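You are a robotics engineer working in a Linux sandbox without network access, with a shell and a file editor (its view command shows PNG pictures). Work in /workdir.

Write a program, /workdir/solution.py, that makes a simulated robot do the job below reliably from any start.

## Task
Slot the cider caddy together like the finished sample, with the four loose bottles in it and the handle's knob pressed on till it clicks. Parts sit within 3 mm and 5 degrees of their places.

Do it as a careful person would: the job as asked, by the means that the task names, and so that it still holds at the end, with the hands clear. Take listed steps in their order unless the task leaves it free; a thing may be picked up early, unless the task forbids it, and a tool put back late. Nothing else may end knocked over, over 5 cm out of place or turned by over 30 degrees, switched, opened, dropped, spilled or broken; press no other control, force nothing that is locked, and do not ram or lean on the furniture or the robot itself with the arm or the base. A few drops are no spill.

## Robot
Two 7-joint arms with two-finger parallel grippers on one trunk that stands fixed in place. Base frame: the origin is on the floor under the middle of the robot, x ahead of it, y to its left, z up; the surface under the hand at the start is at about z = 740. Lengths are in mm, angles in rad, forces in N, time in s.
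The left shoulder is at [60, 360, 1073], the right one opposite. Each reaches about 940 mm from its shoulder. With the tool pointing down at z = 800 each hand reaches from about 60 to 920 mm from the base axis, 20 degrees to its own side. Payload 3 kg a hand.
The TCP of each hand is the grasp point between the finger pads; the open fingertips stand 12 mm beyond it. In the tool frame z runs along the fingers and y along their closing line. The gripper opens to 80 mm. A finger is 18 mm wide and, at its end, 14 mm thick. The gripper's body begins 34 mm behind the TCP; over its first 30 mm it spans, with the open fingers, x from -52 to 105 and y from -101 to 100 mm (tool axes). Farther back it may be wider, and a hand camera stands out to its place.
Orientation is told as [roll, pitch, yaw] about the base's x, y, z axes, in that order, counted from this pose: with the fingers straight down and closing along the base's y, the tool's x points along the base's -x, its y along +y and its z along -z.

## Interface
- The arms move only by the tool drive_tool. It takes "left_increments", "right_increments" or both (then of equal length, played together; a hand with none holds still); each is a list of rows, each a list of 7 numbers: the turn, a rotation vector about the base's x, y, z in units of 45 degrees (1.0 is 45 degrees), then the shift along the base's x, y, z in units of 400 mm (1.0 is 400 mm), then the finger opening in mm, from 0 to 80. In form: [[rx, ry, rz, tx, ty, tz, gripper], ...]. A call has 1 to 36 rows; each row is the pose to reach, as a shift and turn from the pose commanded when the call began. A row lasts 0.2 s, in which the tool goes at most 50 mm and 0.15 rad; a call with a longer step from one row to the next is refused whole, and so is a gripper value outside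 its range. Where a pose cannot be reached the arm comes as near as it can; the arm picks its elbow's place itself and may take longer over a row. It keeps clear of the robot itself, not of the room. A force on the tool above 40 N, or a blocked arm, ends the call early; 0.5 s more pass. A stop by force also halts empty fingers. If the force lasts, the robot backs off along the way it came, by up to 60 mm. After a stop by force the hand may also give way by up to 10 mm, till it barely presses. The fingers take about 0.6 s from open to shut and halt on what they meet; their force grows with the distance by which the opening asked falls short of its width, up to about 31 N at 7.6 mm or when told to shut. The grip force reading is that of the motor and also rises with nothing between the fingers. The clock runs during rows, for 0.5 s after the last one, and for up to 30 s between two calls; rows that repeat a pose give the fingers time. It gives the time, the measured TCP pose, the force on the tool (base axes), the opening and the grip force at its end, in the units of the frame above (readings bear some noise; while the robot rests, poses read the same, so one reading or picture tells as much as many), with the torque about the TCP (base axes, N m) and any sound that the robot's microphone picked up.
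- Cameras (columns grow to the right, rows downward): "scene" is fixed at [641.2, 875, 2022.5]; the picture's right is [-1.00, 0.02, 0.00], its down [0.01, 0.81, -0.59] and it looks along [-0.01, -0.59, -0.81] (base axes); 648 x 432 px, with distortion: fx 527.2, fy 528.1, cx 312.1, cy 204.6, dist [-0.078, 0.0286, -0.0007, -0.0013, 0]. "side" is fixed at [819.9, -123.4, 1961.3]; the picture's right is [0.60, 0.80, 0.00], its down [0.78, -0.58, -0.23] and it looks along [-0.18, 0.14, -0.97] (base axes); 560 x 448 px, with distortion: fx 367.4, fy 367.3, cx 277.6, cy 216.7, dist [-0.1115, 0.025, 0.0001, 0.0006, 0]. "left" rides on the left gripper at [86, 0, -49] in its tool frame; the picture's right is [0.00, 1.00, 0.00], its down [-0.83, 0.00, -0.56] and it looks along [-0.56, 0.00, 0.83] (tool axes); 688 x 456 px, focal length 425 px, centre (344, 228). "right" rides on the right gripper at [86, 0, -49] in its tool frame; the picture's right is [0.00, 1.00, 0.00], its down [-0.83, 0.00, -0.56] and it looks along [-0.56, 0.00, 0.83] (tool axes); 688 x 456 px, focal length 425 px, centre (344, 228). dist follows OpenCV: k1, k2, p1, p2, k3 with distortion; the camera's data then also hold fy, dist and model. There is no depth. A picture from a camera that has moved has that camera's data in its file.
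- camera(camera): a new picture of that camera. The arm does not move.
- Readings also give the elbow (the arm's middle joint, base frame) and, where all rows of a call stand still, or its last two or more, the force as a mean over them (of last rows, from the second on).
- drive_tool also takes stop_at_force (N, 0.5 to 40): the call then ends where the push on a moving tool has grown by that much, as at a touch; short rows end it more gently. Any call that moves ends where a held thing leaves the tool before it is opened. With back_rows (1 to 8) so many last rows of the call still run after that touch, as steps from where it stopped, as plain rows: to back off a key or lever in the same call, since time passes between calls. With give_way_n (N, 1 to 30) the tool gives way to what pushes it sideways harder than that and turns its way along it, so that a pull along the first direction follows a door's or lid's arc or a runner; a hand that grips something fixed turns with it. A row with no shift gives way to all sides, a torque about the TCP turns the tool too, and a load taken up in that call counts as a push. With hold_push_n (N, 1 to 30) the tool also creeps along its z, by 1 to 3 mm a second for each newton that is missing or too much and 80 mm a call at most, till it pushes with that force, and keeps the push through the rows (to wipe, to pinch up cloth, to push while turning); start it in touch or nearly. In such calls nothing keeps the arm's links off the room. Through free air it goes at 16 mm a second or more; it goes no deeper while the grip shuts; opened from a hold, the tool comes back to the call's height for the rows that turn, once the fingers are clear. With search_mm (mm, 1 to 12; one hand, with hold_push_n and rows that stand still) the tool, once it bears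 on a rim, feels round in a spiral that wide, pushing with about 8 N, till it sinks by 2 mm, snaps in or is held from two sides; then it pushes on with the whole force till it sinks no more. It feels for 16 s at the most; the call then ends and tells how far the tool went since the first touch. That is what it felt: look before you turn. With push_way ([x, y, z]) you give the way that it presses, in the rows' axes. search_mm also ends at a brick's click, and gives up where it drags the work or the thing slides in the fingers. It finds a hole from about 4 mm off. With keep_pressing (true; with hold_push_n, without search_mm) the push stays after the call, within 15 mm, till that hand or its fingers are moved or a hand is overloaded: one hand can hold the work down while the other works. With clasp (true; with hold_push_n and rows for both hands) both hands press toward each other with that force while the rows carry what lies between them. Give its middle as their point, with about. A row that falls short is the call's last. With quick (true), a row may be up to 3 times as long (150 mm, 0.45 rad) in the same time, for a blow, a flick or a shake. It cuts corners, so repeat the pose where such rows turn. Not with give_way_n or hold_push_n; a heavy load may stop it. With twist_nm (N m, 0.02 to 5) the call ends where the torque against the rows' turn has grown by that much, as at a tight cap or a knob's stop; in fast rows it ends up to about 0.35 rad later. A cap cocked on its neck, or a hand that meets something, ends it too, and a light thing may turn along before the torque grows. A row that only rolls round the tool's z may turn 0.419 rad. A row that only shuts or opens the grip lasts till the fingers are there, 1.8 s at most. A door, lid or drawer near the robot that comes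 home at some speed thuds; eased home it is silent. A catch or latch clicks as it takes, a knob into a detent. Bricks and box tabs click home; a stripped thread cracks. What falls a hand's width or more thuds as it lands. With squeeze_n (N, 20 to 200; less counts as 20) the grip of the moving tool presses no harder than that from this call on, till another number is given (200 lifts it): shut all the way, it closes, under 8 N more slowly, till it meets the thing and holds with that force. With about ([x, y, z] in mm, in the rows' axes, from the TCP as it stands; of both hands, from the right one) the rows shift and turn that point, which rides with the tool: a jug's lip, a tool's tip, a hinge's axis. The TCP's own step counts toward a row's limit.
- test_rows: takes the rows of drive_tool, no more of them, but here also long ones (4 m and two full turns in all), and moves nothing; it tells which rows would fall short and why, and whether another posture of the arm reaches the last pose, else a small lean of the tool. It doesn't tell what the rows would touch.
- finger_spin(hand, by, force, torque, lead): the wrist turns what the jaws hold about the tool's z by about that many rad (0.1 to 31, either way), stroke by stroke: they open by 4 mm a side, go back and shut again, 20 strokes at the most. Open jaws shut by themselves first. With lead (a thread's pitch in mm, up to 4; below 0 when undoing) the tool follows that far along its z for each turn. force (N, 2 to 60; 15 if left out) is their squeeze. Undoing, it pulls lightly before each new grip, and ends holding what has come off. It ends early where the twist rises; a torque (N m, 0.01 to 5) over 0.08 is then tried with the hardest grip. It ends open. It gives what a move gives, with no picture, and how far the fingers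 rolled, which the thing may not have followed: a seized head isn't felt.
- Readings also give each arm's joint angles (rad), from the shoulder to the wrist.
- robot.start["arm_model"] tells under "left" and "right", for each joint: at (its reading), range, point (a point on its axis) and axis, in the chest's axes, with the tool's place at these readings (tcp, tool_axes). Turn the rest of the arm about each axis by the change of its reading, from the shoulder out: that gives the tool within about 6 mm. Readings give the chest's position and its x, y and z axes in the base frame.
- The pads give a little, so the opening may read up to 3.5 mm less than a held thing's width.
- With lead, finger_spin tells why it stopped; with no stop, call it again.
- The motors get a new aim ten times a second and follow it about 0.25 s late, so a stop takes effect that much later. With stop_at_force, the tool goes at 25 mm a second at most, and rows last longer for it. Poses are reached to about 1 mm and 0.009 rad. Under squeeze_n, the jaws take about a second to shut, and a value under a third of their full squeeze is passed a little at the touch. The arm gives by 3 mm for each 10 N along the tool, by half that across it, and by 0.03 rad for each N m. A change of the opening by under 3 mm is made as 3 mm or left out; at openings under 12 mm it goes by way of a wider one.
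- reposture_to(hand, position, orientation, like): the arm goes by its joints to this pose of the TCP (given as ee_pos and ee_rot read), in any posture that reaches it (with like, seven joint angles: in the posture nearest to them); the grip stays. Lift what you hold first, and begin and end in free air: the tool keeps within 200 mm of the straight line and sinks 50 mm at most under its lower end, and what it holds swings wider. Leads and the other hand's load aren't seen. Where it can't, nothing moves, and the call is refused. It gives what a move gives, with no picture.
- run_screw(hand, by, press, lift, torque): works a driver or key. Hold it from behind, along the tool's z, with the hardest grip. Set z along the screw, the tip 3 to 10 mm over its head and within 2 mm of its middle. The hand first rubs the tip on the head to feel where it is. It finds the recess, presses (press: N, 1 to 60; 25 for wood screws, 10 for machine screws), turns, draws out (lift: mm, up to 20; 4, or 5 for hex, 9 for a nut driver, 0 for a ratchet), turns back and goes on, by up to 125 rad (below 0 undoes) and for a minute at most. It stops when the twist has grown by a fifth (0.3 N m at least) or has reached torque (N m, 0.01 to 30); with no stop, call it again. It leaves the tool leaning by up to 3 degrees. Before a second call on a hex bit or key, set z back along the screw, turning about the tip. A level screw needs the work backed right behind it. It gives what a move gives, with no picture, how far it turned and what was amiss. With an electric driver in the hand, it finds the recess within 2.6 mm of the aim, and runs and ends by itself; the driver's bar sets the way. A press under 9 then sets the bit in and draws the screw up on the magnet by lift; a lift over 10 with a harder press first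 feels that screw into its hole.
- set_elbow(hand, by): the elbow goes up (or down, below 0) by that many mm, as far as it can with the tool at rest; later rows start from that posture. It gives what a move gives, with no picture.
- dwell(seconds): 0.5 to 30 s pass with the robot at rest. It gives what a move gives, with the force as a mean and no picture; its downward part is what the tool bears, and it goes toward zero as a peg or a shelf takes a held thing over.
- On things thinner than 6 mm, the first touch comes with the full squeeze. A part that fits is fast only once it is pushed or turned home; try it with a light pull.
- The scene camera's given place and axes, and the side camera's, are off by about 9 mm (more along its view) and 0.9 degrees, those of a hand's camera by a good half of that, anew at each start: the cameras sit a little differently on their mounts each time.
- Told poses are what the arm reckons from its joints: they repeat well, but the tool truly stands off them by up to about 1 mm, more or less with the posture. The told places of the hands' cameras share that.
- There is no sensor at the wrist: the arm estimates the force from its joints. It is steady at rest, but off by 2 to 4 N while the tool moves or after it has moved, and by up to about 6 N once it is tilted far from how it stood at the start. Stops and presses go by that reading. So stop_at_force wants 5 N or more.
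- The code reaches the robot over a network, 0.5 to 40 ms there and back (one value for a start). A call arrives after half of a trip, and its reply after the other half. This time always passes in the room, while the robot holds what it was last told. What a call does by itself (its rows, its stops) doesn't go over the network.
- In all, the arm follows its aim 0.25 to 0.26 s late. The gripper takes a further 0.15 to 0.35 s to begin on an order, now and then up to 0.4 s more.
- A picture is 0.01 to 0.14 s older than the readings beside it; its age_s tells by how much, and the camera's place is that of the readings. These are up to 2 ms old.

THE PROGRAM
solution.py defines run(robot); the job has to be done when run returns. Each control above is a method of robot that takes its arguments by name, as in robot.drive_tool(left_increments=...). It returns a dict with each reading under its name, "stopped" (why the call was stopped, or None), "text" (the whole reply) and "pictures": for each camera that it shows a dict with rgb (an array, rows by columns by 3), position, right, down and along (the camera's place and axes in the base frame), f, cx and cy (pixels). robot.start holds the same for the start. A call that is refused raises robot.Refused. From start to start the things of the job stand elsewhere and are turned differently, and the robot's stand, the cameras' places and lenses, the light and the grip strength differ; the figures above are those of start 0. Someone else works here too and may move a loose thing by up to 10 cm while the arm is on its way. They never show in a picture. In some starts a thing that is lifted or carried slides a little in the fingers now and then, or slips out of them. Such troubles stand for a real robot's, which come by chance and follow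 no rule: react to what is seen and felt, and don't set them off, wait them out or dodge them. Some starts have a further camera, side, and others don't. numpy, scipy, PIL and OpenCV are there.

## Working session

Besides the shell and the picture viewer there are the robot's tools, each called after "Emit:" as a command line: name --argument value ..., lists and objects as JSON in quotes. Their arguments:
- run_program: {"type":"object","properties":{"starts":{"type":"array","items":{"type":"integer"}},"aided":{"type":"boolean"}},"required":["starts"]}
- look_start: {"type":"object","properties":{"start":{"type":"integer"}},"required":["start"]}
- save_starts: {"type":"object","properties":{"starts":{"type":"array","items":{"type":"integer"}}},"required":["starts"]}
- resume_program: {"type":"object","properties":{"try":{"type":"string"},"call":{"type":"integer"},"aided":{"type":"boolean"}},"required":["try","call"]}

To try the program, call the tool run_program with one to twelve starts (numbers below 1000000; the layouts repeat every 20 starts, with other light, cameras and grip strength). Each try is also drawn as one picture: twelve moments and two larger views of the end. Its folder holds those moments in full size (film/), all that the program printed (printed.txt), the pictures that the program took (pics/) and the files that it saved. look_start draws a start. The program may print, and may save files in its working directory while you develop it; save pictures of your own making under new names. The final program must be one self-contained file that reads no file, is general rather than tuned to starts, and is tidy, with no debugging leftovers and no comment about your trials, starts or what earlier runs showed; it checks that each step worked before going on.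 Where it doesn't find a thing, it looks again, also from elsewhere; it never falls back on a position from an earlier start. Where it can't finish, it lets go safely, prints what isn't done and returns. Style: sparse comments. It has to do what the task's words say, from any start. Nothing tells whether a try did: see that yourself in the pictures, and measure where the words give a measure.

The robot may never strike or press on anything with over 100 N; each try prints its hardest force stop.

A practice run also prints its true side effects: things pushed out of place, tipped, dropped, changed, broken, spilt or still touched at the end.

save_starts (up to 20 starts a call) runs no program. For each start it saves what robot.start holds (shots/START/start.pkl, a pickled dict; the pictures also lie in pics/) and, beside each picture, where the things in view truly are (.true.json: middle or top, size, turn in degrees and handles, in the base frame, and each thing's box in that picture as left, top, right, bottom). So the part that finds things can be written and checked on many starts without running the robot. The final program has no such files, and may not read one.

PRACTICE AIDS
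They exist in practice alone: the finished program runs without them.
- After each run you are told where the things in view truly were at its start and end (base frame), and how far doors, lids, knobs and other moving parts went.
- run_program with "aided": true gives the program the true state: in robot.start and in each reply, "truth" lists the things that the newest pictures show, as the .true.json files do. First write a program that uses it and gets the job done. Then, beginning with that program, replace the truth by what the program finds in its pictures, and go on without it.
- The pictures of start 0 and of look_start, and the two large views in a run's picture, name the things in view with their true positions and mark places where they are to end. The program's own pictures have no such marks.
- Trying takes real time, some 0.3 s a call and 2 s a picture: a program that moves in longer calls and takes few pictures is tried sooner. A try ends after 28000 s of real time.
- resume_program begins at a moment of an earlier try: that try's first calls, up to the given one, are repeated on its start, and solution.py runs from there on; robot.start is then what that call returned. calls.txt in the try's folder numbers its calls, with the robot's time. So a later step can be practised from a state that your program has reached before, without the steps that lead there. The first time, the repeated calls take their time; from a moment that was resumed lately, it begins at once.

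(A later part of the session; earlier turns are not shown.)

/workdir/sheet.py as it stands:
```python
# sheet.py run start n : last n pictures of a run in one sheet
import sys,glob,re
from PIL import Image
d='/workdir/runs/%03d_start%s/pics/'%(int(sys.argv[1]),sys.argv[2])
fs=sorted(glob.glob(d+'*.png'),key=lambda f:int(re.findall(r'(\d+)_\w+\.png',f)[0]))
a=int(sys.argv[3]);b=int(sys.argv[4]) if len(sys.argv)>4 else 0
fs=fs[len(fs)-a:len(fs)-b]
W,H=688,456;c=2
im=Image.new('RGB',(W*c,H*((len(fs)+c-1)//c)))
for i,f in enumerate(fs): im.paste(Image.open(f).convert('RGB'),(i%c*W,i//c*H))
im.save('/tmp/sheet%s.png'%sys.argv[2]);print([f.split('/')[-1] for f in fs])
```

Emit:
run_program --starts '[112,113,114,115,116,117]'

```text
start 112: the program ran to its end; ended at 1515 s after 909 calls; force stops 0; side effects: none; picture: runs/038_start112/film.png
truly, at the start (base frame, mm): caddy floor middle [656.0, 69.0, 754.0], turned 82.0 degrees; caddy divider middle [654.0, 270.0, 778.0], turned 6.0 degrees; caddy divider middle [764.0, -145.0, 778.0], turned -19.0 degrees; caddy end middle [642.0, 380.0, 849.0], turned 6.0 degrees; locking peg middle [438.0, 52.0, 766.0], turned -26.0 degrees; caddy rail middle [648.0, 325.0, 773.0], turned 6.0 degrees; caddy end middle [728.0, -249.0, 849.0], turned -19.0 degrees; locking peg middle [734.0, -324.0, 766.0], turned 36.0 degrees; caddy rail middle [746.0, -197.0, 773.0], turned -19.0 degrees; pear cider bottle middle [893.0, 376.0, 806.0], turned -64.0 degrees; pear cider bottle middle [603.0, 468.0, 806.0], turned -103.0 degrees; pear cider bottle middle [398.0, -246.0, 806.0], turned -126.0 degrees; pear cider bottle middle [819.0, -342.0, 806.0], turned -5.0 degrees; caddy handle middle [501.0,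 195.0, 764.0], turned 14.0 degrees; handle knob middle [656.0, -344.0, 751.0], turned 23.0 degrees; key holder middle [500.0, -190.0, 755.0], turned -90.0 degrees
truly, at the end (base frame, mm): caddy floor middle [621.0, 6.0, 754.0], turned 73.0 degrees; caddy divider middle [621.0, 5.0, 798.0], turned -107.0 degrees; caddy divider middle [621.0, 6.0, 798.0], turned -17.0 degrees; caddy end middle [642.0, 76.0, 841.0], turned -17.0 degrees; locking peg middle [646.0, 92.0, 770.0], turned 163.0 degrees; caddy rail middle [555.0, 26.0, 815.0], turned -107.0 degrees; caddy end middle [599.0, -63.0, 841.0], turned -17.0 degrees; locking peg middle [596.0, -80.0, 770.0], turned -17.0 degrees; caddy rail middle [687.0, -14.0, 815.0], turned 73.0 degrees; pear cider bottle middle [644.0, -36.0, 834.0], turned 163.0 degrees; pear cider bottle middle [597.0, 49.0, 834.0], turned 120.0 degrees; pear cider bottle middle [577.0, -18.0, 834.0], turned -80.0 degrees; pear cider bottle middle [665.0, 30.0, 834.0], turned 127.0 degrees; caddy handle middle [621.0, 8.0, 919.0], turned -17.0 degrees; handle knob middle [594.0, -78.0, 919.0], turned 163.0 degrees
Setback: the lower divider slipped out of the fingers.
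Setback: the peg slipped out of the fingers.
The knob clicked home.

start 113: the program ran to its end; ended at 1392 s after 835 calls; force stops 0; side effects: none; picture: runs/038_start113/film.png
truly, at the start (base frame, mm): caddy floor middle [697.0, 68.0, 754.0], turned -3.0 degrees; caddy divider middle [723.0, 207.0, 778.0], turned 10.0 degrees; caddy divider middle [744.0, -76.0, 778.0], turned -5.0 degrees; caddy end middle [704.0, 316.0, 849.0], turned 10.0 degrees; locking peg middle [776.0, -250.0, 766.0], turned -88.0 degrees; caddy rail middle [713.0, 261.0, 773.0], turned 10.0 degrees; caddy end middle [734.0, -185.0, 849.0], turned -5.0 degrees; locking peg middle [490.0, 49.0, 766.0], turned 61.0 degrees; caddy rail middle [739.0, -131.0, 773.0], turned -5.0 degrees; pear cider bottle middle [760.0, 422.0, 806.0], turned 96.0 degrees; pear cider bottle middle [587.0, 487.0, 806.0], turned -3.0 degrees; pear cider bottle middle [513.0, -348.0, 806.0], turned -171.0 degrees; pear cider bottle middle [562.0, -455.0, 806.0], turned 97.0 degrees; caddy handle middle [529.0, 247.0, 764.0], turned 19.0 degrees; handle knob middle [632.0, -279.0, 751.0], turned 138.0 degrees; key holder middle [550.0, -140.0, 755.0], turned -90.0 degrees
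truly, at the end (base frame, mm): caddy floor middle [621.0, 22.0, 754.0], turned -130.0 degrees; caddy divider middle [621.0, 20.0, 798.0], turned -130.0 degrees; caddy divider middle [621.0, 20.0, 798.0], turned 140.0 degrees; caddy end middle [669.0, 77.0, 841.0], turned -40.0 degrees; locking peg middle [564.0, -47.0, 770.0], turned 140.0 degrees; caddy rail middle [569.0, 67.0, 815.0], turned -131.0 degrees; caddy end middle [574.0, -33.0, 841.0], turned -40.0 degrees; locking peg middle [679.0, 90.0, 770.0], turned 140.0 degrees; caddy rail middle [674.0, -23.0, 815.0], turned 49.0 degrees; pear cider bottle middle [617.0, 69.0, 834.0], turned -48.0 degrees; pear cider bottle middle [669.0, 27.0, 834.0], turned -134.0 degrees; pear cider bottle middle [624.0, -27.0, 834.0], turned -131.0 degrees; pear cider bottle middle [574.0, 18.0, 834.0], turned 177.0 degrees; caddy handle middle [622.0, 24.0, 919.0], turned -41.0 degrees; handle knob middle [563.0, -45.0, 919.0], turned 139.0 degrees
The knob clicked home.

start 114: the program ran to its end; ended at 1177 s after 727 calls; force stops 0; side effects: none; picture: runs/038_start114/film.png
truly, at the start (base frame, mm): caddy floor middle [625.0, 47.0, 754.0], turned -29.0 degrees; caddy divider middle [686.0, 272.0, 778.0], turned 7.0 degrees; caddy divider middle [729.0, -190.0, 778.0], turned 1.0 degrees; caddy end middle [673.0, 381.0, 849.0], turned 7.0 degrees; locking peg middle [431.0, -152.0, 766.0], turned 114.0 degrees; caddy rail middle [679.0, 327.0, 773.0], turned 7.0 degrees; caddy end middle [732.0, -300.0, 849.0], turned 1.0 degrees; locking peg middle [615.0, -436.0, 766.0], turned -129.0 degrees; caddy rail middle [731.0, -245.0, 773.0], turned 1.0 degrees; pear cider bottle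 middle [510.0, 438.0, 806.0], turned 126.0 degrees; pear cider bottle middle [864.0, 366.0, 806.0], turned -76.0 degrees; pear cider bottle middle [581.0, -319.0, 806.0], turned -13.0 degrees; pear cider bottle middle [513.0, -414.0, 806.0], turned 143.0 degrees; caddy handle middle [460.0, 270.0, 764.0], turned 14.0 degrees; handle knob middle [719.0, -121.0, 751.0], turned -138.0 degrees; grooved holder middle [679.0, 327.0, 754.0], turned -83.0 degrees
truly, at the end (base frame, mm): caddy floor middle [595.0, 31.0, 754.0], turned -74.0 degrees; caddy divider middle [594.0, 32.0, 798.0], turned -74.0 degrees; caddy divider middle [594.0, 32.0, 798.0], turned 16.0 degrees; caddy end middle [575.0, 101.0, 841.0], turned 16.0 degrees; locking peg middle [570.0, 117.0, 770.0], turned 16.0 degrees; caddy rail middle [661.0, 50.0, 815.0], turned -75.0 degrees; caddy end middle [614.0, -38.0, 841.0], turned 16.0 degrees; locking peg middle [619.0, -55.0, 770.0], turned -164.0 degrees; caddy rail middle [529.0, 13.0, 815.0], turned 106.0 degrees; pear cider bottle middle [552.0, 56.0, 834.0], turned 37.0 degrees; pear cider bottle middle [639.0, 7.0, 834.0], turned 174.0 degrees; pear cider bottle middle [619.0, 74.0, 834.0], turned -56.0 degrees; pear cider bottle middle [571.0, -12.0, 834.0], turned -98.0 degrees; caddy handle middle [595.0, 32.0, 919.0], turned 15.0 degrees; handle knob middle [619.0, -55.0, 919.0], turned 15.0 degrees
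The knob clicked home.

start 115: the program ran to its end; ended at 1675 s after 1099 calls; force stops 0; side effects: none; picture: runs/038_start115/film.png
truly, at the start (base frame, mm): caddy floor middle [805.0, -42.0, 754.0], turned 88.0 degrees; caddy divider middle [765.0, 145.0, 778.0], turned -1.0 degrees; caddy divider middle [863.0, -220.0, 778.0], turned -11.0 degrees; caddy end middle [767.0, 255.0, 849.0], turned -1.0 degrees; locking peg middle [542.0, 55.0, 766.0], turned -82.0 degrees; caddy rail middle [766.0, 200.0, 773.0], turned -1.0 degrees; caddy end middle [842.0, -328.0, 849.0], turned -11.0 degrees; locking peg middle [675.0, -308.0, 766.0], turned 142.0 degrees; caddy rail middle [852.0, -274.0, 773.0], turned -11.0 degrees; pear cider bottle middle [845.0, 440.0, 806.0], turned -121.0 degrees; pear cider bottle middle [610.0, 19.0, 806.0], turned 63.0 degrees; pear cider bottle middle [725.0, -393.0, 806.0], turned 90.0 degrees; pear cider bottle middle [703.0, -564.0, 806.0], turned 90.0 degrees; caddy handle middle [540.0, 179.0, 764.0], turned -1.0 degrees; handle knob middle [582.0, -360.0, 751.0], turned 44.0 degrees; handle rest middle [541.0, 178.0, 752.0], turned -91.0 degrees
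truly, at the end (base frame, mm): caddy floor middle [702.0, -56.0, 754.0], turned 106.0 degrees; caddy divider middle [703.0, -56.0, 798.0], turned -74.0 degrees; caddy divider middle [703.0, -56.0, 798.0], turned 16.0 degrees; caddy end middle [683.0, 14.0, 841.0], turned 16.0 degrees; caddy rail middle [637.0, -75.0, 815.0], turned 106.0 degrees; caddy end middle [722.0, -126.0, 841.0], turned 16.0 degrees; locking peg middle [728.0, -142.0, 770.0], turned -164.0 degrees; caddy rail middle [769.0, -36.0, 815.0], turned 106.0 degrees; pear cider bottle middle [680.0, -100.0, 834.0], turned 164.0 degrees; pear cider bottle middle [659.0, -32.0, 834.0], turned 1.0 degrees; pear cider bottle middle [727.0, -14.0, 834.0], turned 44.0 degrees; pear cider bottle middle [746.0, -81.0, 834.0], turned -123.0 degrees; caddy handle middle [703.0, -54.0, 919.0], turned 16.0 degrees; handle knob middle [727.0, -141.0, 919.0], turned 16.0 degrees
Setback: the rail has shifted in the fingers.
Setback: the bottle is not where it was.
The knob clicked home.

start 116: the program ran to its end; ended at 1326 s after 815 calls; force stops 0; side effects: none; picture: runs/038_start116/film.png
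truly, at the start (base frame, mm): caddy floor middle [649.0, 11.0, 754.0], turned 171.0 degrees; caddy divider middle [697.0, 204.0, 778.0], turned 11.0 degrees; caddy divider middle [797.0, -204.0, 778.0], turned 9.0 degrees; caddy end middle [677.0, 312.0, 849.0], turned 11.0 degrees; locking peg middle [571.0, -411.0, 766.0], turned 126.0 degrees; caddy rail middle [687.0, 258.0, 773.0], turned 11.0 degrees; caddy end middle [814.0, -312.0, 849.0], turned 9.0 degrees; locking peg middle [550.0, -112.0, 766.0], turned -22.0 degrees; caddy rail middle [806.0, -258.0, 773.0], turned 9.0 degrees; pear cider bottle middle [723.0, 430.0, 806.0], turned 123.0 degrees; pear cider bottle middle [626.0, 407.0, 806.0], turned 15.0 degrees; pear cider bottle middle [811.0, -411.0, 806.0], turned 97.0 degrees; pear cider bottle middle [668.0, -472.0, 806.0], turned -25.0 degrees; caddy handle middle [488.0, 190.0, 764.0], turned 2.0 degrees; handle knob middle [500.0, -114.0, 751.0], turned -16.0 degrees; key holder middle [550.0, -240.0, 755.0], turned -90.0 degrees
truly, at the end (base frame, mm): caddy floor middle [654.0, -15.0, 754.0], turned 107.0 degrees; caddy divider middle [655.0, -16.0, 798.0], turned -73.0 degrees; caddy divider middle [655.0, -16.0, 798.0], turned 17.0 degrees; caddy end middle [634.0, 55.0, 841.0], turned 17.0 degrees; locking peg middle [629.0, 71.0, 770.0], turned -163.0 degrees; caddy rail middle [721.0, 6.0, 815.0], turned -74.0 degrees; caddy end middle [675.0, -84.0, 841.0], turned 17.0 degrees; locking peg middle [680.0, -100.0, 770.0], turned 17.0 degrees; caddy rail middle [589.0, -33.0, 815.0], turned 106.0 degrees; pear cider bottle middle [678.0, 27.0, 834.0], turned 54.0 degrees; pear cider bottle middle [613.0, 8.0, 834.0], turned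 -73.0 degrees; pear cider bottle middle [697.0, -37.0, 834.0], turned -169.0 degrees; pear cider bottle middle [632.0, -58.0, 834.0], turned 106.0 degrees; caddy handle middle [655.0, -13.0, 919.0], turned 16.0 degrees; handle knob middle [681.0, -100.0, 919.0], turned -164.0 degrees
Setback: the peg slipped out of the fingers.
The knob clicked home.

start 117: the program ran to its end; ended at 1333 s after 807 calls; force stops 0; side effects: none; picture: runs/038_start117/film.png
truly, at the start (base frame, mm): caddy floor middle [575.0, 40.0, 754.0], turned 176.0 degrees; caddy divider middle [811.0, 211.0, 778.0], turned 20.0 degrees; caddy divider middle [709.0, -175.0, 778.0], turned 7.0 degrees; caddy end middle [772.0, 314.0, 849.0], turned 20.0 degrees; locking peg middle [843.0, -326.0, 766.0], turned -22.0 degrees; caddy rail middle [791.0, 262.0, 773.0], turned 20.0 degrees; caddy end middle [723.0, -284.0, 849.0], turned 7.0 degrees; locking peg middle [618.0, -336.0, 766.0], turned 96.0 degrees; caddy rail middle [716.0, -230.0, 773.0], turned 7.0 degrees; pear cider bottle middle [640.0, 429.0, 806.0], turned -124.0 degrees; pear cider bottle middle [876.0, 453.0, 806.0], turned 110.0 degrees; pear cider bottle middle [852.0, -404.0, 806.0], turned -20.0 degrees; pear cider bottle middle [547.0, -371.0, 806.0], turned -166.0 degrees; caddy handle middle [589.0, 278.0, 764.0], turned -3.0 degrees; handle knob middle [493.0, -196.0, 751.0], turned -171.0 degrees; key holder middle [550.0, -190.0, 755.0], turned -90.0 degrees
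truly, at the end (base frame, mm): caddy floor middle [551.0, 63.0, 754.0], turned 90.0 degrees; caddy divider middle [552.0, 62.0, 798.0], turned -90.0 degrees; caddy divider middle [552.0, 62.0, 798.0], turned 0.0 degrees; caddy end middle [551.0, 135.0, 841.0], turned 0.0 degrees; locking peg middle [551.0, -27.0, 770.0], turned 0.0 degrees; caddy rail middle [482.0, 62.0, 815.0], turned -90.0 degrees; caddy end middle [551.0, -10.0, 841.0], turned 0.0 degrees; locking peg middle [551.0, 151.0, 770.0], turned 180.0 degrees; caddy rail middle [620.0, 62.0, 815.0], turned 90.0 degrees; pear cider bottle middle [516.0, 97.0, 834.0], turned 124.0 degrees; pear cider bottle middle [584.0, 98.0, 834.0], turned -160.0 degrees; pear cider bottle middle [586.0, 28.0, 834.0], turned 160.0 degrees; pear cider bottle middle [515.0, 28.0, 834.0], turned -81.0 degrees; caddy handle middle [551.0, 64.0, 919.0], turned 0.0 degrees; handle knob middle [552.0, -26.0, 919.0], turned -180.0 degrees
The knob clicked home.
```

```bash
cd /workdir && cmp solution.py final_038.py && echo same; ls runs | tail -8; cat chk.py | head -80; python3 sheet.py 38 115 4
```

```text
same
036_start110
037_start110
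038_start112
038_start113
038_start114
038_start115
038_start116
038_start117
# chk.py file : lines "start: <end truth text>" -> errors in the floor's frame
import re,sys,numpy as np
nom={'end':[(s*72.3,0,841.2) for s in(1,-1)],'rail':[(0,s*69.2,815) for s in(1,-1)],'divider':[(0,0,798)],'peg':[(s*88.9,0,769.5) for s in(1,-1)],
     'bottle':[(s*34.8,t*34.8,834) for s in(1,-1) for t in(1,-1)],'handle':[(s*0.8,0,919.5) for s in (1,-1)],'knob':[(s*88.9,0,919.5) for s in (1,-1)]}
want=dict(end=2,rail=2,divider=2,peg=2,bottle=4,handle=1,knob=1)
for line in open(sys.argv[1]):
    if ':' not in line: continue
    st,txt=line.split(':',1)
    items=[(n.split()[-1],np.array(eval(c)),float(a)) for n,c,a in re.findall(r'([a-z ]+?) middle (\[[^\]]*\]), turned (-?[\d.]+)',txt)]
    f=[i for i in items if i[0]=='floor'][0]
    best=None
    for d in np.arange(-0.5,0.51,0.1):
        a=np.radians(f[2]+d);R=np.array([[np.cos(a),np.sin(a),0],[-np.sin(a),np.cos(a),0],[0,0,1]]);c=np.r_[f[1][:2],0]
        out=[]
        for n,p,y in items:
            if n in nom:
                e=min((R@(p-c)-q for q in nom[n]),key=np.linalg.norm)
                out.append((n,np.linalg.norm(e),0 if n=='bottle' else abs((y-f[2]+45)%90-45)))
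        s=sum(o[1]**2 for o in out)
        if best is None or s<best[0]: best=(s,out)
    out=best[1]
    miss={k:v-sum(o[0]==k for o in out) for k,v in want.items() if sum(o[0]==k for o in out)<v}
    print(st,'max %.1f mm %.0f deg |'%(max(o[1] for o in out),max(o[2] for o in out)),' '.join('%s %.1f'%(o[0][:3],o[1]) for o in out),'| not listed:',miss)
['1142_right.png', '1145_right.png', '1152_left.png', '1155_left.png']
```

View /tmp/sheet115.png

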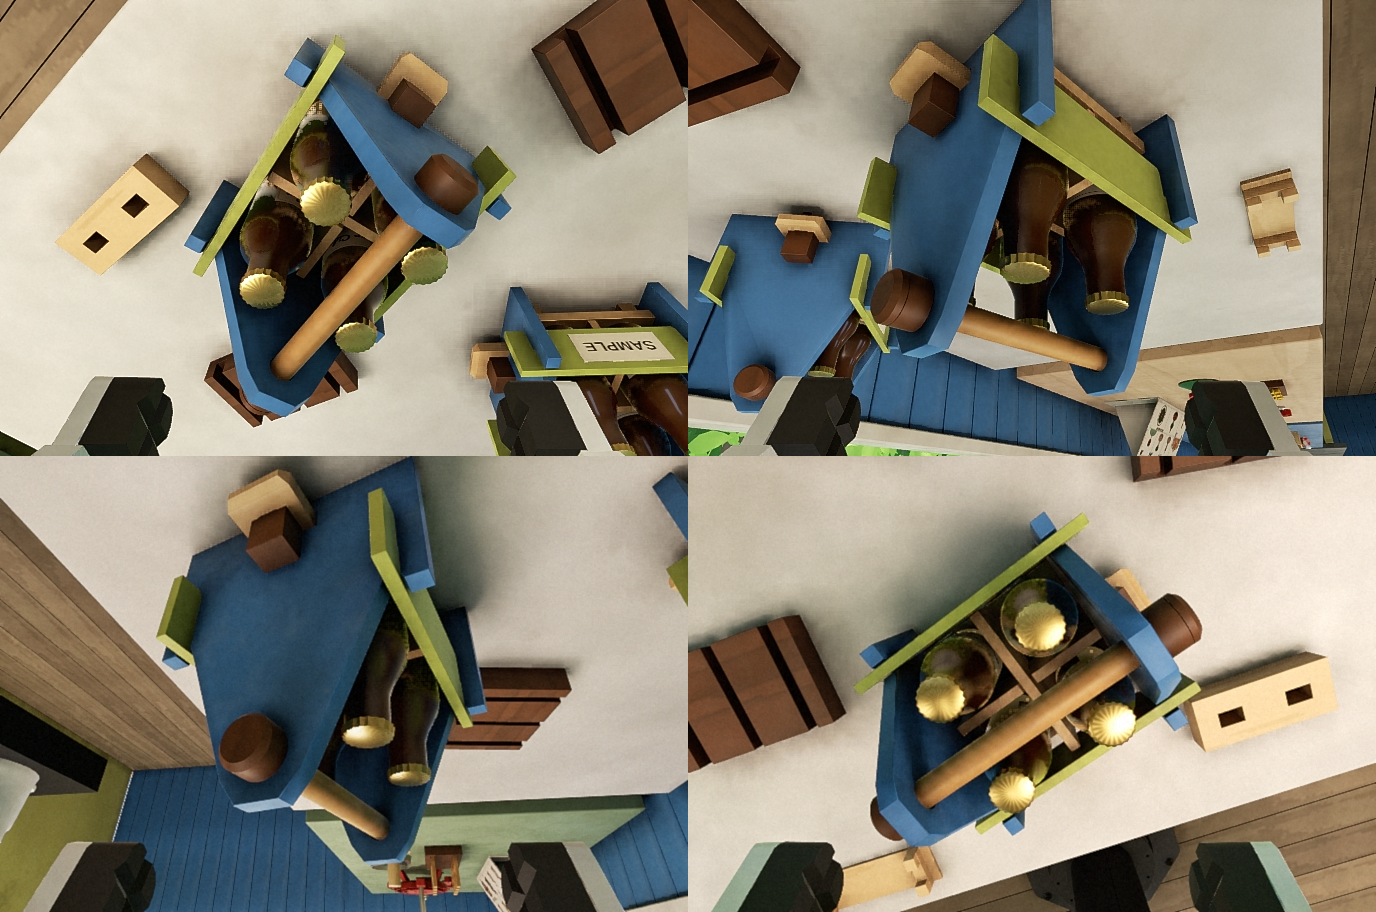

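```bash
cd /workdir && ls runs/038_start115 runs/038_start115/film; for s in 112 113 114 115 116 117; do echo == $s; tail -5 runs/038_start$s/printed.txt; done
```

```text
runs/038_start115:
calls.txt
film
film.png
pics
printed.txt
solution.py

runs/038_start115/film:
00_0s.png
01_40s.png
02_115s.png
03_193s.png
04_277s.png
05_395s.png
06_611s.png
07_837s.png
08_1038s.png
09_1214s.png
10_1494s.png
11_1675s.png
== 112
Setback: the lower divider slipped out of the fingers.
Setback: the peg slipped out of the fingers.
The knob clicked home.
== 113
The knob clicked home.
== 114
The knob clicked home.
== 115
Setback: the rail has shifted in the fingers.
Setback: the bottle is not where it was.
The knob clicked home.
== 116
Setback: the peg slipped out of the fingers.
The knob clicked home.
== 117
The knob clicked home.
```

Emit:
run_program --starts '[118,119,120,121,122,123]'

```text
start 118: the program ran to its end; ended at 1465 s after 824 calls; force stops 0; side effects: none; picture: runs/039_start118/film.png
truly, at the start (base frame, mm): caddy floor middle [621.0, 35.0, 754.0], turned -98.0 degrees; caddy divider middle [737.0, 240.0, 778.0], turned 4.0 degrees; caddy divider middle [691.0, -139.0, 778.0], turned -12.0 degrees; caddy end middle [730.0, 350.0, 849.0], turned 4.0 degrees; locking peg middle [478.0, 31.0, 766.0], turned -80.0 degrees; caddy rail middle [734.0, 295.0, 773.0], turned 4.0 degrees; caddy end middle [669.0, -247.0, 849.0], turned -12.0 degrees; locking peg middle [462.0, -97.0, 766.0], turned -149.0 degrees; caddy rail middle [680.0, -193.0, 773.0], turned -12.0 degrees; pear cider bottle middle [700.0, 499.0, 806.0], turned 94.0 degrees; pear cider bottle middle [540.0, 455.0, 806.0], turned 108.0 degrees; pear cider bottle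 middle [551.0, -355.0, 806.0], turned 114.0 degrees; pear cider bottle middle [661.0, -472.0, 806.0], turned -150.0 degrees; caddy handle middle [445.0, 175.0, 764.0], turned 5.0 degrees; handle knob middle [499.0, -25.0, 751.0], turned -172.0 degrees; key holder middle [500.0, -190.0, 755.0], turned -90.0 degrees
truly, at the end (base frame, mm): caddy floor middle [582.0, 95.0, 754.0], turned -90.0 degrees; caddy divider middle [583.0, 93.0, 798.0], turned -90.0 degrees; caddy divider middle [583.0, 94.0, 798.0], turned 0.0 degrees; caddy end middle [582.0, 167.0, 841.0], turned 0.0 degrees; locking peg middle [581.0, 184.0, 770.0], turned 0.0 degrees; caddy rail middle [514.0, 95.0, 815.0], turned -90.0 degrees; caddy end middle [582.0, 22.0, 841.0], turned 0.0 degrees; locking peg middle [583.0, 5.0, 770.0], turned 179.0 degrees; caddy rail middle [651.0, 95.0, 815.0], turned 90.0 degrees; pear cider bottle middle [548.0, 129.0, 834.0], turned -22.0 degrees; pear cider bottle middle [616.0, 129.0, 834.0], turned -10.0 degrees; pear cider bottle middle [617.0, 60.0, 834.0], turned -170.0 degrees; pear cider bottle middle [548.0, 60.0, 834.0], turned -31.0 degrees; caddy handle middle [583.0, 96.0, 919.0], turned 0.0 degrees; handle knob middle [583.0, 6.0, 919.0], turned 180.0 degrees
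The knob clicked home.

start 119: the program ran to its end; ended at 1133 s after 672 calls; force stops 0; side effects: none; picture: runs/039_start119/film.png
truly, at the start (base frame, mm): caddy floor middle [578.0, 127.0, 754.0], turned -117.0 degrees; caddy divider middle [784.0, 350.0, 778.0], turned 30.0 degrees; caddy divider middle [781.0, -67.0, 778.0], turned -11.0 degrees; caddy end middle [730.0, 446.0, 849.0], turned 30.0 degrees; locking peg middle [552.0, -207.0, 766.0], turned -95.0 degrees; caddy rail middle [757.0, 398.0, 773.0], turned 30.0 degrees; caddy end middle [760.0, -175.0, 849.0], turned -11.0 degrees; locking peg middle [480.0, -77.0, 766.0], turned 133.0 degrees; caddy rail middle [770.0, -121.0, 773.0], turned -11.0 degrees; pear cider bottle middle [840.0, 545.0, 806.0], turned -72.0 degrees; pear cider bottle middle [690.0, 612.0, 806.0], turned -99.0 degrees; pear cider bottle middle [686.0, -286.0, 806.0], turned -51.0 degrees; pear cider bottle middle [803.0, -297.0, 806.0], turned 5.0 degrees; caddy handle middle [519.0, 397.0, 764.0], turned -14.0 degrees; handle knob middle [642.0, -372.0, 751.0], turned 141.0 degrees; key holder middle [550.0, -90.0, 755.0], turned -90.0 degrees
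truly, at the end (base frame, mm): caddy floor middle [591.0, 157.0, 754.0], turned -98.0 degrees; caddy divider middle [591.0, 156.0, 798.0], turned -98.0 degrees; caddy divider middle [590.0, 156.0, 798.0], turned 172.0 degrees; caddy end middle [601.0, 229.0, 841.0], turned -8.0 degrees; locking peg middle [604.0, 245.0, 770.0], turned 172.0 degrees; caddy rail middle [523.0, 168.0, 815.0], turned -98.0 degrees; caddy end middle [581.0, 86.0, 841.0], turned -8.0 degrees; locking peg middle [578.0, 70.0, 770.0], turned 172.0 degrees; caddy rail middle [660.0, 148.0, 815.0], turned 82.0 degrees; pear cider bottle middle [630.0, 188.0, 834.0], turned -22.0 degrees; pear cider bottle middle [562.0, 196.0, 834.0], turned 120.0 degrees; pear cider bottle middle [552.0, 129.0, 834.0], turned 46.0 degrees; pear cider bottle middle [620.0, 118.0, 834.0], turned 75.0 degrees; caddy handle middle [591.0, 158.0, 919.0], turned -8.0 degrees; handle knob middle [579.0, 69.0, 919.0], turned 172.0 degrees
The knob clicked home.

start 120: the program ran to its end; ended at 1461 s after 861 calls; force stops 0; side effects: none; picture: runs/039_start120/film.png
truly, at the start (base frame, mm): caddy floor middle [581.0, -5.0, 754.0], turned 31.0 degrees; caddy divider middle [767.0, 176.0, 778.0], turned 16.0 degrees; caddy divider middle [761.0, -266.0, 778.0], turned -29.0 degrees; caddy end middle [736.0, 282.0, 849.0], turned 16.0 degrees; locking peg middle [668.0, -501.0, 766.0], turned 144.0 degrees; caddy rail middle [752.0, 229.0, 773.0], turned 16.0 degrees; caddy end middle [708.0, -362.0, 849.0], turned -29.0 degrees; locking peg middle [677.0, -442.0, 766.0], turned 10.0 degrees; caddy rail middle [735.0, -314.0, 773.0], turned -29.0 degrees; pear cider bottle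 middle [614.0, 423.0, 806.0], turned 5.0 degrees; pear cider bottle middle [817.0, 384.0, 806.0], turned 116.0 degrees; pear cider bottle middle [754.0, -522.0, 806.0], turned -82.0 degrees; pear cider bottle middle [776.0, -51.0, 806.0], turned -56.0 degrees; caddy handle middle [581.0, 277.0, 764.0], turned -21.0 degrees; handle knob middle [668.0, -185.0, 751.0], turned -102.0 degrees; key holder middle [550.0, -240.0, 755.0], turned -90.0 degrees
truly, at the end (base frame, mm): caddy floor middle [614.0, -16.0, 754.0], turned 90.0 degrees; caddy divider middle [614.0, -15.0, 798.0], turned -90.0 degrees; caddy divider middle [614.0, -15.0, 798.0], turned -1.0 degrees; caddy end middle [614.0, 57.0, 841.0], turned 0.0 degrees; locking peg middle [614.0, -105.0, 770.0], turned -180.0 degrees; caddy rail middle [684.0, -15.0, 815.0], turned -90.0 degrees; caddy end middle [614.0, -88.0, 841.0], turned 0.0 degrees; locking peg middle [615.0, 73.0, 770.0], turned 0.0 degrees; caddy rail middle [545.0, -16.0, 815.0], turned 90.0 degrees; pear cider bottle middle [581.0, 18.0, 834.0], turned -102.0 degrees; pear cider bottle middle [649.0, 18.0, 834.0], turned 33.0 degrees; pear cider bottle middle [580.0, -49.0, 834.0], turned 36.0 degrees; pear cider bottle middle [649.0, -50.0, 834.0], turned -163.0 degrees; caddy handle middle [614.0, -14.0, 919.0], turned 0.0 degrees; handle knob middle [614.0, -104.0, 919.0], turned -180.0 degrees
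The knob clicked home.

start 121: the program ran to its end; ended at 1603 s after 905 calls; force stops 0; side effects: none; picture: runs/039_start121/film.png
truly, at the start (base frame, mm): caddy floor middle [689.0, 175.0, 754.0], turned -91.0 degrees; caddy divider middle [722.0, 349.0, 778.0], turned -27.0 degrees; caddy divider middle [656.0, -102.0, 778.0], turned 14.0 degrees; caddy end middle [772.0, 447.0, 849.0], turned -27.0 degrees; locking peg middle [652.0, -305.0, 766.0], turned 25.0 degrees; caddy rail middle [747.0, 398.0, 773.0], turned -27.0 degrees; caddy end middle [682.0, -208.0, 849.0], turned 14.0 degrees; locking peg middle [646.0, 23.0, 766.0], turned -97.0 degrees; caddy rail middle [669.0, -155.0, 773.0], turned 14.0 degrees; pear cider bottle middle [809.0, 587.0, 806.0], turned 87.0 degrees; pear cider bottle middle [716.0, 594.0, 806.0], turned 49.0 degrees; pear cider bottle middle [732.0, -361.0, 806.0], turned -143.0 degrees; pear cider bottle middle [812.0, -73.0, 806.0], turned -110.0 degrees; caddy handle middle [482.0, 370.0, 764.0], turned 20.0 degrees; handle knob middle [451.0, 88.0, 751.0], turned -176.0 degrees; key holder middle [500.0, -90.0, 755.0], turned -90.0 degrees
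truly, at the end (base frame, mm): caddy floor middle [598.0, 101.0, 754.0], turned -99.0 degrees; caddy divider middle [599.0, 101.0, 798.0], turned -99.0 degrees; caddy divider middle [598.0, 101.0, 798.0], turned 171.0 degrees; caddy end middle [609.0, 172.0, 841.0], turned -9.0 degrees; locking peg middle [585.0, 13.0, 770.0], turned -9.0 degrees; caddy rail middle [667.0, 91.0, 815.0], turned -99.0 degrees; caddy end middle [588.0, 29.0, 841.0], turned -9.0 degrees; locking peg middle [611.0, 189.0, 770.0], turned 171.0 degrees; caddy rail middle [530.0, 111.0, 815.0], turned 82.0 degrees; pear cider bottle middle [626.0, 60.0, 834.0], turned -88.0 degrees; pear cider bottle middle [570.0, 140.0, 834.0], turned -80.0 degrees; pear cider bottle middle [560.0, 69.0, 834.0], turned 28.0 degrees; pear cider bottle middle [637.0, 132.0, 834.0], turned -12.0 degrees; caddy handle middle [599.0, 102.0, 919.0], turned -8.0 degrees; handle knob middle [586.0, 13.0, 919.0], turned -9.0 degrees
Setback: no clear way for the left arm.
The knob clicked home.

start 122: the program ran to its end; ended at 1267 s after 778 calls; force stops 0; side effects: none; picture: runs/039_start122/film.png
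truly, at the start (base frame, mm): caddy floor middle [592.0, -71.0, 754.0], turned 166.0 degrees; caddy divider middle [787.0, 191.0, 778.0], turned -35.0 degrees; caddy divider middle [682.0, -216.0, 778.0], turned 14.0 degrees; caddy end middle [851.0, 281.0, 849.0], turned -35.0 degrees; locking peg middle [641.0, 51.0, 766.0], turned -52.0 degrees; caddy rail middle [819.0, 236.0, 773.0], turned -35.0 degrees; caddy end middle [709.0, -323.0, 849.0], turned 14.0 degrees; locking peg middle [538.0, -399.0, 766.0], turned -143.0 degrees; caddy rail middle [695.0, -270.0, 773.0], turned 14.0 degrees; pear cider bottle middle [627.0, 310.0, 806.0], turned 176.0 degrees; pear cider bottle middle [705.0, 414.0, 806.0], turned 24.0 degrees; pear cider bottle middle [724.0, -536.0, 806.0], turned -177.0 degrees; pear cider bottle middle [673.0, -442.0, 806.0], turned 127.0 degrees; caddy handle middle [511.0, 247.0, 764.0], turned 4.0 degrees; handle knob middle [540.0, -523.0, 751.0], turned 34.0 degrees; key holder middle [550.0, -240.0, 755.0], turned -90.0 degrees
truly, at the end (base frame, mm): caddy floor middle [645.0, 32.0, 754.0], turned -99.0 degrees; caddy divider middle [645.0, 31.0, 798.0], turned -98.0 degrees; caddy divider middle [645.0, 31.0, 798.0], turned -8.0 degrees; caddy end middle [655.0, 103.0, 841.0], turned -9.0 degrees; locking peg middle [659.0, 120.0, 770.0], turned -8.0 degrees; caddy rail middle [713.0, 22.0, 815.0], turned -98.0 degrees; caddy end middle [634.0, -40.0, 841.0], turned -9.0 degrees; locking peg middle [631.0, -56.0, 770.0], turned -9.0 degrees; caddy rail middle [576.0, 43.0, 815.0], turned 81.0 degrees; pear cider bottle middle [617.0, 70.0, 834.0], turned 61.0 degrees; pear cider bottle middle [684.0, 61.0, 834.0], turned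 65.0 degrees; pear cider bottle middle [674.0, -6.0, 834.0], turned -94.0 degrees; pear cider bottle middle [607.0, 3.0, 834.0], turned -136.0 degrees; caddy handle middle [645.0, 33.0, 919.0], turned -9.0 degrees; handle knob middle [631.0, -56.0, 919.0], turned 171.0 degrees
The knob clicked home.

start 123: the program ran to its end; ended at 525 s after 310 calls; force stops 0; side effects: caddy end2 is still touched; picture: runs/039_start123/film.png
truly, at the start (base frame, mm): caddy floor middle [514.0, -79.0, 754.0], turned 8.0 degrees; caddy divider middle [647.0, 212.0, 778.0], turned -33.0 degrees; caddy divider middle [660.0, -211.0, 778.0], turned 2.0 degrees; caddy end middle [707.0, 304.0, 849.0], turned -33.0 degrees; locking peg middle [574.0, 51.0, 766.0], turned -7.0 degrees; caddy rail middle [677.0, 258.0, 773.0], turned -33.0 degrees; caddy end middle [663.0, -321.0, 849.0], turned 2.0 degrees; locking peg middle [449.0, -380.0, 766.0], turned -131.0 degrees; caddy rail middle [661.0, -266.0, 773.0], turned 2.0 degrees; pear cider bottle middle [743.0, 450.0, 806.0], turned 154.0 degrees; pear cider bottle middle [509.0, 381.0, 806.0], turned 147.0 degrees; pear cider bottle middle [727.0, -406.0, 806.0], turned -161.0 degrees; pear cider bottle middle [573.0, -420.0, 806.0], turned -114.0 degrees; caddy handle middle [485.0, 117.0, 764.0], turned 14.0 degrees; handle knob middle [666.0, -517.0, 751.0], turned 42.0 degrees; key holder middle [500.0, -240.0, 755.0], turned -90.0 degrees
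truly, at the end (base frame, mm): caddy floor middle [283.0, -625.0, 915.0], turned 90.0 degrees; caddy divider middle [610.0, -29.0, 779.0], turned -115.0 degrees; caddy divider middle [610.0, -29.0, 779.0], turned -25.0 degrees; caddy end middle [651.0, 83.0, 761.0], turned -18.0 degrees; locking peg middle [516.0, 280.0, 766.0], turned 172.0 degrees; caddy rail middle [677.0, 258.0, 773.0], turned -33.0 degrees; caddy end middle [286.0, -672.0, 1034.0], turned -1.0 degrees; locking peg middle [449.0, -380.0, 766.0], turned -131.0 degrees; caddy rail middle [661.0, -266.0, 773.0], turned 2.0 degrees; pear cider bottle middle [743.0, 450.0, 806.0], turned 154.0 degrees; pear cider bottle middle [509.0, 381.0, 806.0], turned 147.0 degrees; pear cider bottle middle [727.0, -406.0, 806.0], turned -161.0 degrees; pear cider bottle middle [573.0, -420.0, 806.0], turned -114.0 degrees; caddy handle middle [485.0, 117.0, 764.0], turned 14.0 degrees; handle knob middle [666.0, -517.0, 751.0], turned 42.0 degrees
Setback: the floor is not where it was.
Cannot go on: the caddy cannot be found.
Not done: one upper divider sits 5.4 mm and 2.3 degrees off its place.
Not done: one peg is not in the caddy.
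Not done: one peg is not in the caddy.
Not done: one rail is not in the caddy.
Not done: one rail is not in the caddy.
Not done: one bottle is not in the caddy.
Not done: one bottle is not in the caddy.
Not done: one bottle is not in the caddy.
Not done: one bottle is not in the caddy.
Not done: one handle is not in the caddy.
Not done: one knob is not in the caddy.
Not done: the knob has not clicked home.
```

```bash
cd /workdir && cat > ends/039.txt <<'EOF'
118: caddy floor middle [582.0, 95.0, 754.0], turned -90.0 degrees; caddy divider middle [583.0, 93.0, 798.0], turned -90.0 degrees; caddy divider middle [583.0, 94.0, 798.0], turned 0.0 degrees; caddy end middle [582.0, 167.0, 841.0], turned 0.0 degrees; locking peg middle [581.0, 184.0, 770.0], turned 0.0 degrees; caddy rail middle [514.0, 95.0, 815.0], turned -90.0 degrees; caddy end middle [582.0, 22.0, 841.0], turned 0.0 degrees; locking peg middle [583.0, 5.0, 770.0], turned 179.0 degrees; caddy rail middle [651.0, 95.0, 815.0], turned 90.0 degrees; pear cider bottle middle [548.0, 129.0, 834.0], turned -22.0 degrees; pear cider bottle middle [616.0, 129.0, 834.0], turned -10.0 degrees; pear cider bottle middle [617.0, 60.0, 834.0], turned -170.0 degrees; pear cider bottle middle [548.0, 60.0, 834.0], turned -31.0 degrees; caddy handle middle [583.0, 96.0, 919.0], turned 0.0 degrees; handle knob middle [583.0, 6.0, 919.0], turned 180.0 degrees
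119: caddy floor middle [591.0, 157.0, 754.0], turned -98.0 degrees; caddy divider middle [591.0, 156.0, 798.0], turned -98.0 degrees; caddy divider middle [590.0, 156.0, 798.0], turned 172.0 degrees; caddy end middle [601.0, 229.0, 841.0], turned -8.0 degrees; locking peg middle [604.0, 245.0, 770.0], turned 172.0 degrees; caddy rail middle [523.0, 168.0, 815.0], turned -98.0 degrees; caddy end middle [581.0, 86.0, 841.0], turned -8.0 degrees; locking peg middle [578.0, 70.0, 770.0], turned 172.0 degrees; caddy rail middle [660.0, 148.0, 815.0], turned 82.0 degrees; pear cider bottle middle [630.0, 188.0, 834.0], turned -22.0 degrees; pear cider bottle middle [562.0, 196.0, 834.0], turned 120.0 degrees; pear cider bottle middle [552.0, 129.0, 834.0], turned 46.0 degrees; pear cider bottle middle [620.0, 118.0, 834.0], turned 75.0 degrees; caddy handle middle [591.0, 158.0, 919.0], turned -8.0 degrees; handle knob middle [579.0, 69.0, 919.0], turned 172.0 degrees
120: caddy floor middle [614.0, -16.0, 754.0], turned 90.0 degrees; caddy divider middle [614.0, -15.0, 798.0], turned -90.0 degrees; caddy divider middle [614.0, -15.0, 798.0], turned -1.0 degrees; caddy end middle [614.0, 57.0, 841.0], turned 0.0 degrees; locking peg middle [614.0, -105.0, 770.0], turned -180.0 degrees; caddy rail middle [684.0, -15.0, 815.0], turned -90.0 degrees; caddy end middle [614.0, -88.0, 841.0], turned 0.0 degrees; locking peg middle [615.0, 73.0, 770.0], turned 0.0 degrees; caddy rail middle [545.0, -16.0, 815.0], turned 90.0 degrees; pear cider bottle middle [581.0, 18.0, 834.0], turned -102.0 degrees; pear cider bottle middle [649.0, 18.0, 834.0], turned 33.0 degrees; pear cider bottle middle [580.0, -49.0, 834.0], turned 36.0 degrees; pear cider bottle middle [649.0, -50.0, 834.0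], turned -163.0 degrees; caddy handle middle [614.0, -14.0, 919.0], turned 0.0 degrees; handle knob middle [614.0, -104.0, 919.0], turned -180.0 degrees
121: caddy floor middle [598.0, 101.0, 754.0], turned -99.0 degrees; caddy divider middle [599.0, 101.0, 798.0], turned -99.0 degrees; caddy divider middle [598.0, 101.0, 798.0], turned 171.0 degrees; caddy end middle [609.0, 172.0, 841.0], turned -9.0 degrees; locking peg middle [585.0, 13.0, 770.0], turned -9.0 degrees; caddy rail middle [667.0, 91.0, 815.0], turned -99.0 degrees; caddy end middle [588.0, 29.0, 841.0], turned -9.0 degrees; locking peg middle [611.0, 189.0, 770.0], turned 171.0 degrees; caddy rail middle [530.0, 111.0, 815.0], turned 82.0 degrees; pear cider bottle middle [626.0, 60.0, 834.0], turned -88.0 degrees; pear cider bottle middle [570.0, 140.0, 834.0], turned -80.0 degrees; pear cider bottle middle [560.0, 69.0, 834.0], turned 28.0 degrees; pear cider bottle middle [637.0, 132.0, 834.0], turned -12.0 degrees; caddy handle middle [599.0, 102.0, 919.0], turned -8.0 degrees; handle knob middle [586.0, 13.0, 919.0], turned -9.0 degrees
122: caddy floor middle [645.0, 32.0, 754.0], turned -99.0 degrees; caddy divider middle [645.0, 31.0, 798.0], turned -98.0 degrees; caddy divider middle [645.0, 31.0, 798.0], turned -8.0 degrees; caddy end middle [655.0, 103.0, 841.0], turned -9.0 degrees; locking peg middle [659.0, 120.0, 770.0], turned -8.0 degrees; caddy rail middle [713.0, 22.0, 815.0], turned -98.0 degrees; caddy end middle [634.0, -40.0, 841.0], turned -9.0 degrees; locking peg middle [631.0, -56.0, 770.0], turned -9.0 degrees; caddy rail middle [576.0, 43.0, 815.0], turned 81.0 degrees; pear cider bottle middle [617.0, 70.0, 834.0], turned 61.0 degrees; pear cider bottle middle [684.0, 61.0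, 834.0], turned 65.0 degrees; pear cider bottle middle [674.0, -6.0, 834.0], turned -94.0 degrees; pear cider bottle middle [607.0, 3.0, 834.0], turned -136.0 degrees; caddy handle middle [645.0, 33.0, 919.0], turned -9.0 degrees; handle knob middle [631.0, -56.0, 919.0], turned 171.0 degrees
EOF
python3 chk.py ends/039.txt; cmp solution.py final_038.py && echo same; cat runs/039_start123/printed.txt; wc -l runs/039_start123/calls.txt; ls runs/039_start123/pics | grep png | tr '\n' ' '
```

```text
118 max 2.2 mm 1 deg | div 2.2 div 1.4 end 0.5 peg 0.7 rai 1.3 end 0.8 peg 1.3 rai 0.4 bot 1.2 bot 1.2 bot 0.4 bot 0.6 han 1.1 kno 0.7 | not listed: {}
119 max 1.6 mm 0 deg | div 1.0 div 1.4 end 0.6 peg 0.6 rai 1.2 end 0.7 peg 1.2 rai 1.0 bot 1.6 bot 0.6 bot 1.5 bot 0.6 han 0.6 kno 0.8 | not listed: {}
120 max 1.9 mm 1 deg | div 1.0 div 1.0 end 0.7 peg 0.5 rai 1.4 end 0.4 peg 1.0 rai 0.2 bot 1.9 bot 0.8 bot 1.9 bot 0.9 han 1.3 kno 1.0 | not listed: {}
121 max 3.1 mm 1 deg | div 1.0 div 0.0 end 0.6 peg 0.5 rai 0.6 end 0.9 peg 0.5 rai 0.5 bot 1.9 bot 1.4 bot 3.1 bot 1.8 han 1.0 kno 1.2 | not listed: {}
122 max 2.0 mm 1 deg | div 1.0 div 1.0 end 1.1 peg 0.8 rai 0.6 end 0.6 peg 0.8 rai 0.8 bot 2.0 bot 0.7 bot 1.7 bot 1.7 han 0.6 kno 0.8 | not listed: {}
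same
Setback: the floor is not where it was.
Cannot go on: the caddy cannot be found.
Not done: one upper divider sits 5.4 mm and 2.3 degrees off its place.
Not done: one peg is not in the caddy.
Not done: one peg is not in the caddy.
Not done: one rail is not in the caddy.
Not done: one rail is not in the caddy.
Not done: one bottle is not in the caddy.
Not done: one bottle is not in the caddy.
Not done: one bottle is not in the caddy.
Not done: one bottle is not in the caddy.
Not done: one handle is not in the caddy.
Not done: one knob is not in the caddy.
Not done: the knob has not clicked home.
310 runs/039_start123/calls.txt
000_left.png 000_right.png 000_scene.png 000_side.png 008_left.png 012_left.png 015_left.png 019_left.png 022_left.png 026_left.png 029_left.png 033_left.png 036_left.png 043_right.png 047_right.png 050_right.png 054_right.png 057_right.png 061_right.png 064_right.png 068_right.png 071_right.png 080_left.png 084_left.png 087_left.png 096_right.png 101_right.png 105_right.png 114_left.png 116_left.png 129_left.png 130_right.png 138_left.png 139_right.png 146_right.png 148_right.png 158_right.png 159_left.png 167_right.png 168_left.png 173_left.png 175_left.png 188_left.png 189_right.png 192_left.png 193_right.png 196_left.png 197_right.png 200_left.png 201_right.png 207_right.png 209_right.png 221_right.png 222_left.png 227_right.png 228_left.png 234_right.png 235_left.png 238_right.png 239_left.png 246_left.png 248_left.png 257_left.png 258_right.png 262_left.png 263_right.png 268_left.png 269_right.png 277_left.png 278_right.png 282_left.png 283_right.png 289_right.png 291_right.png 301_right.png 302_left.png 304_right.png 305_left.png 308_right.png 309_left.png 316_right.png 317_left.png 321_right.png 322_left.png 331_right.png 335_right.png 342_left.png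 345_left.png 
```

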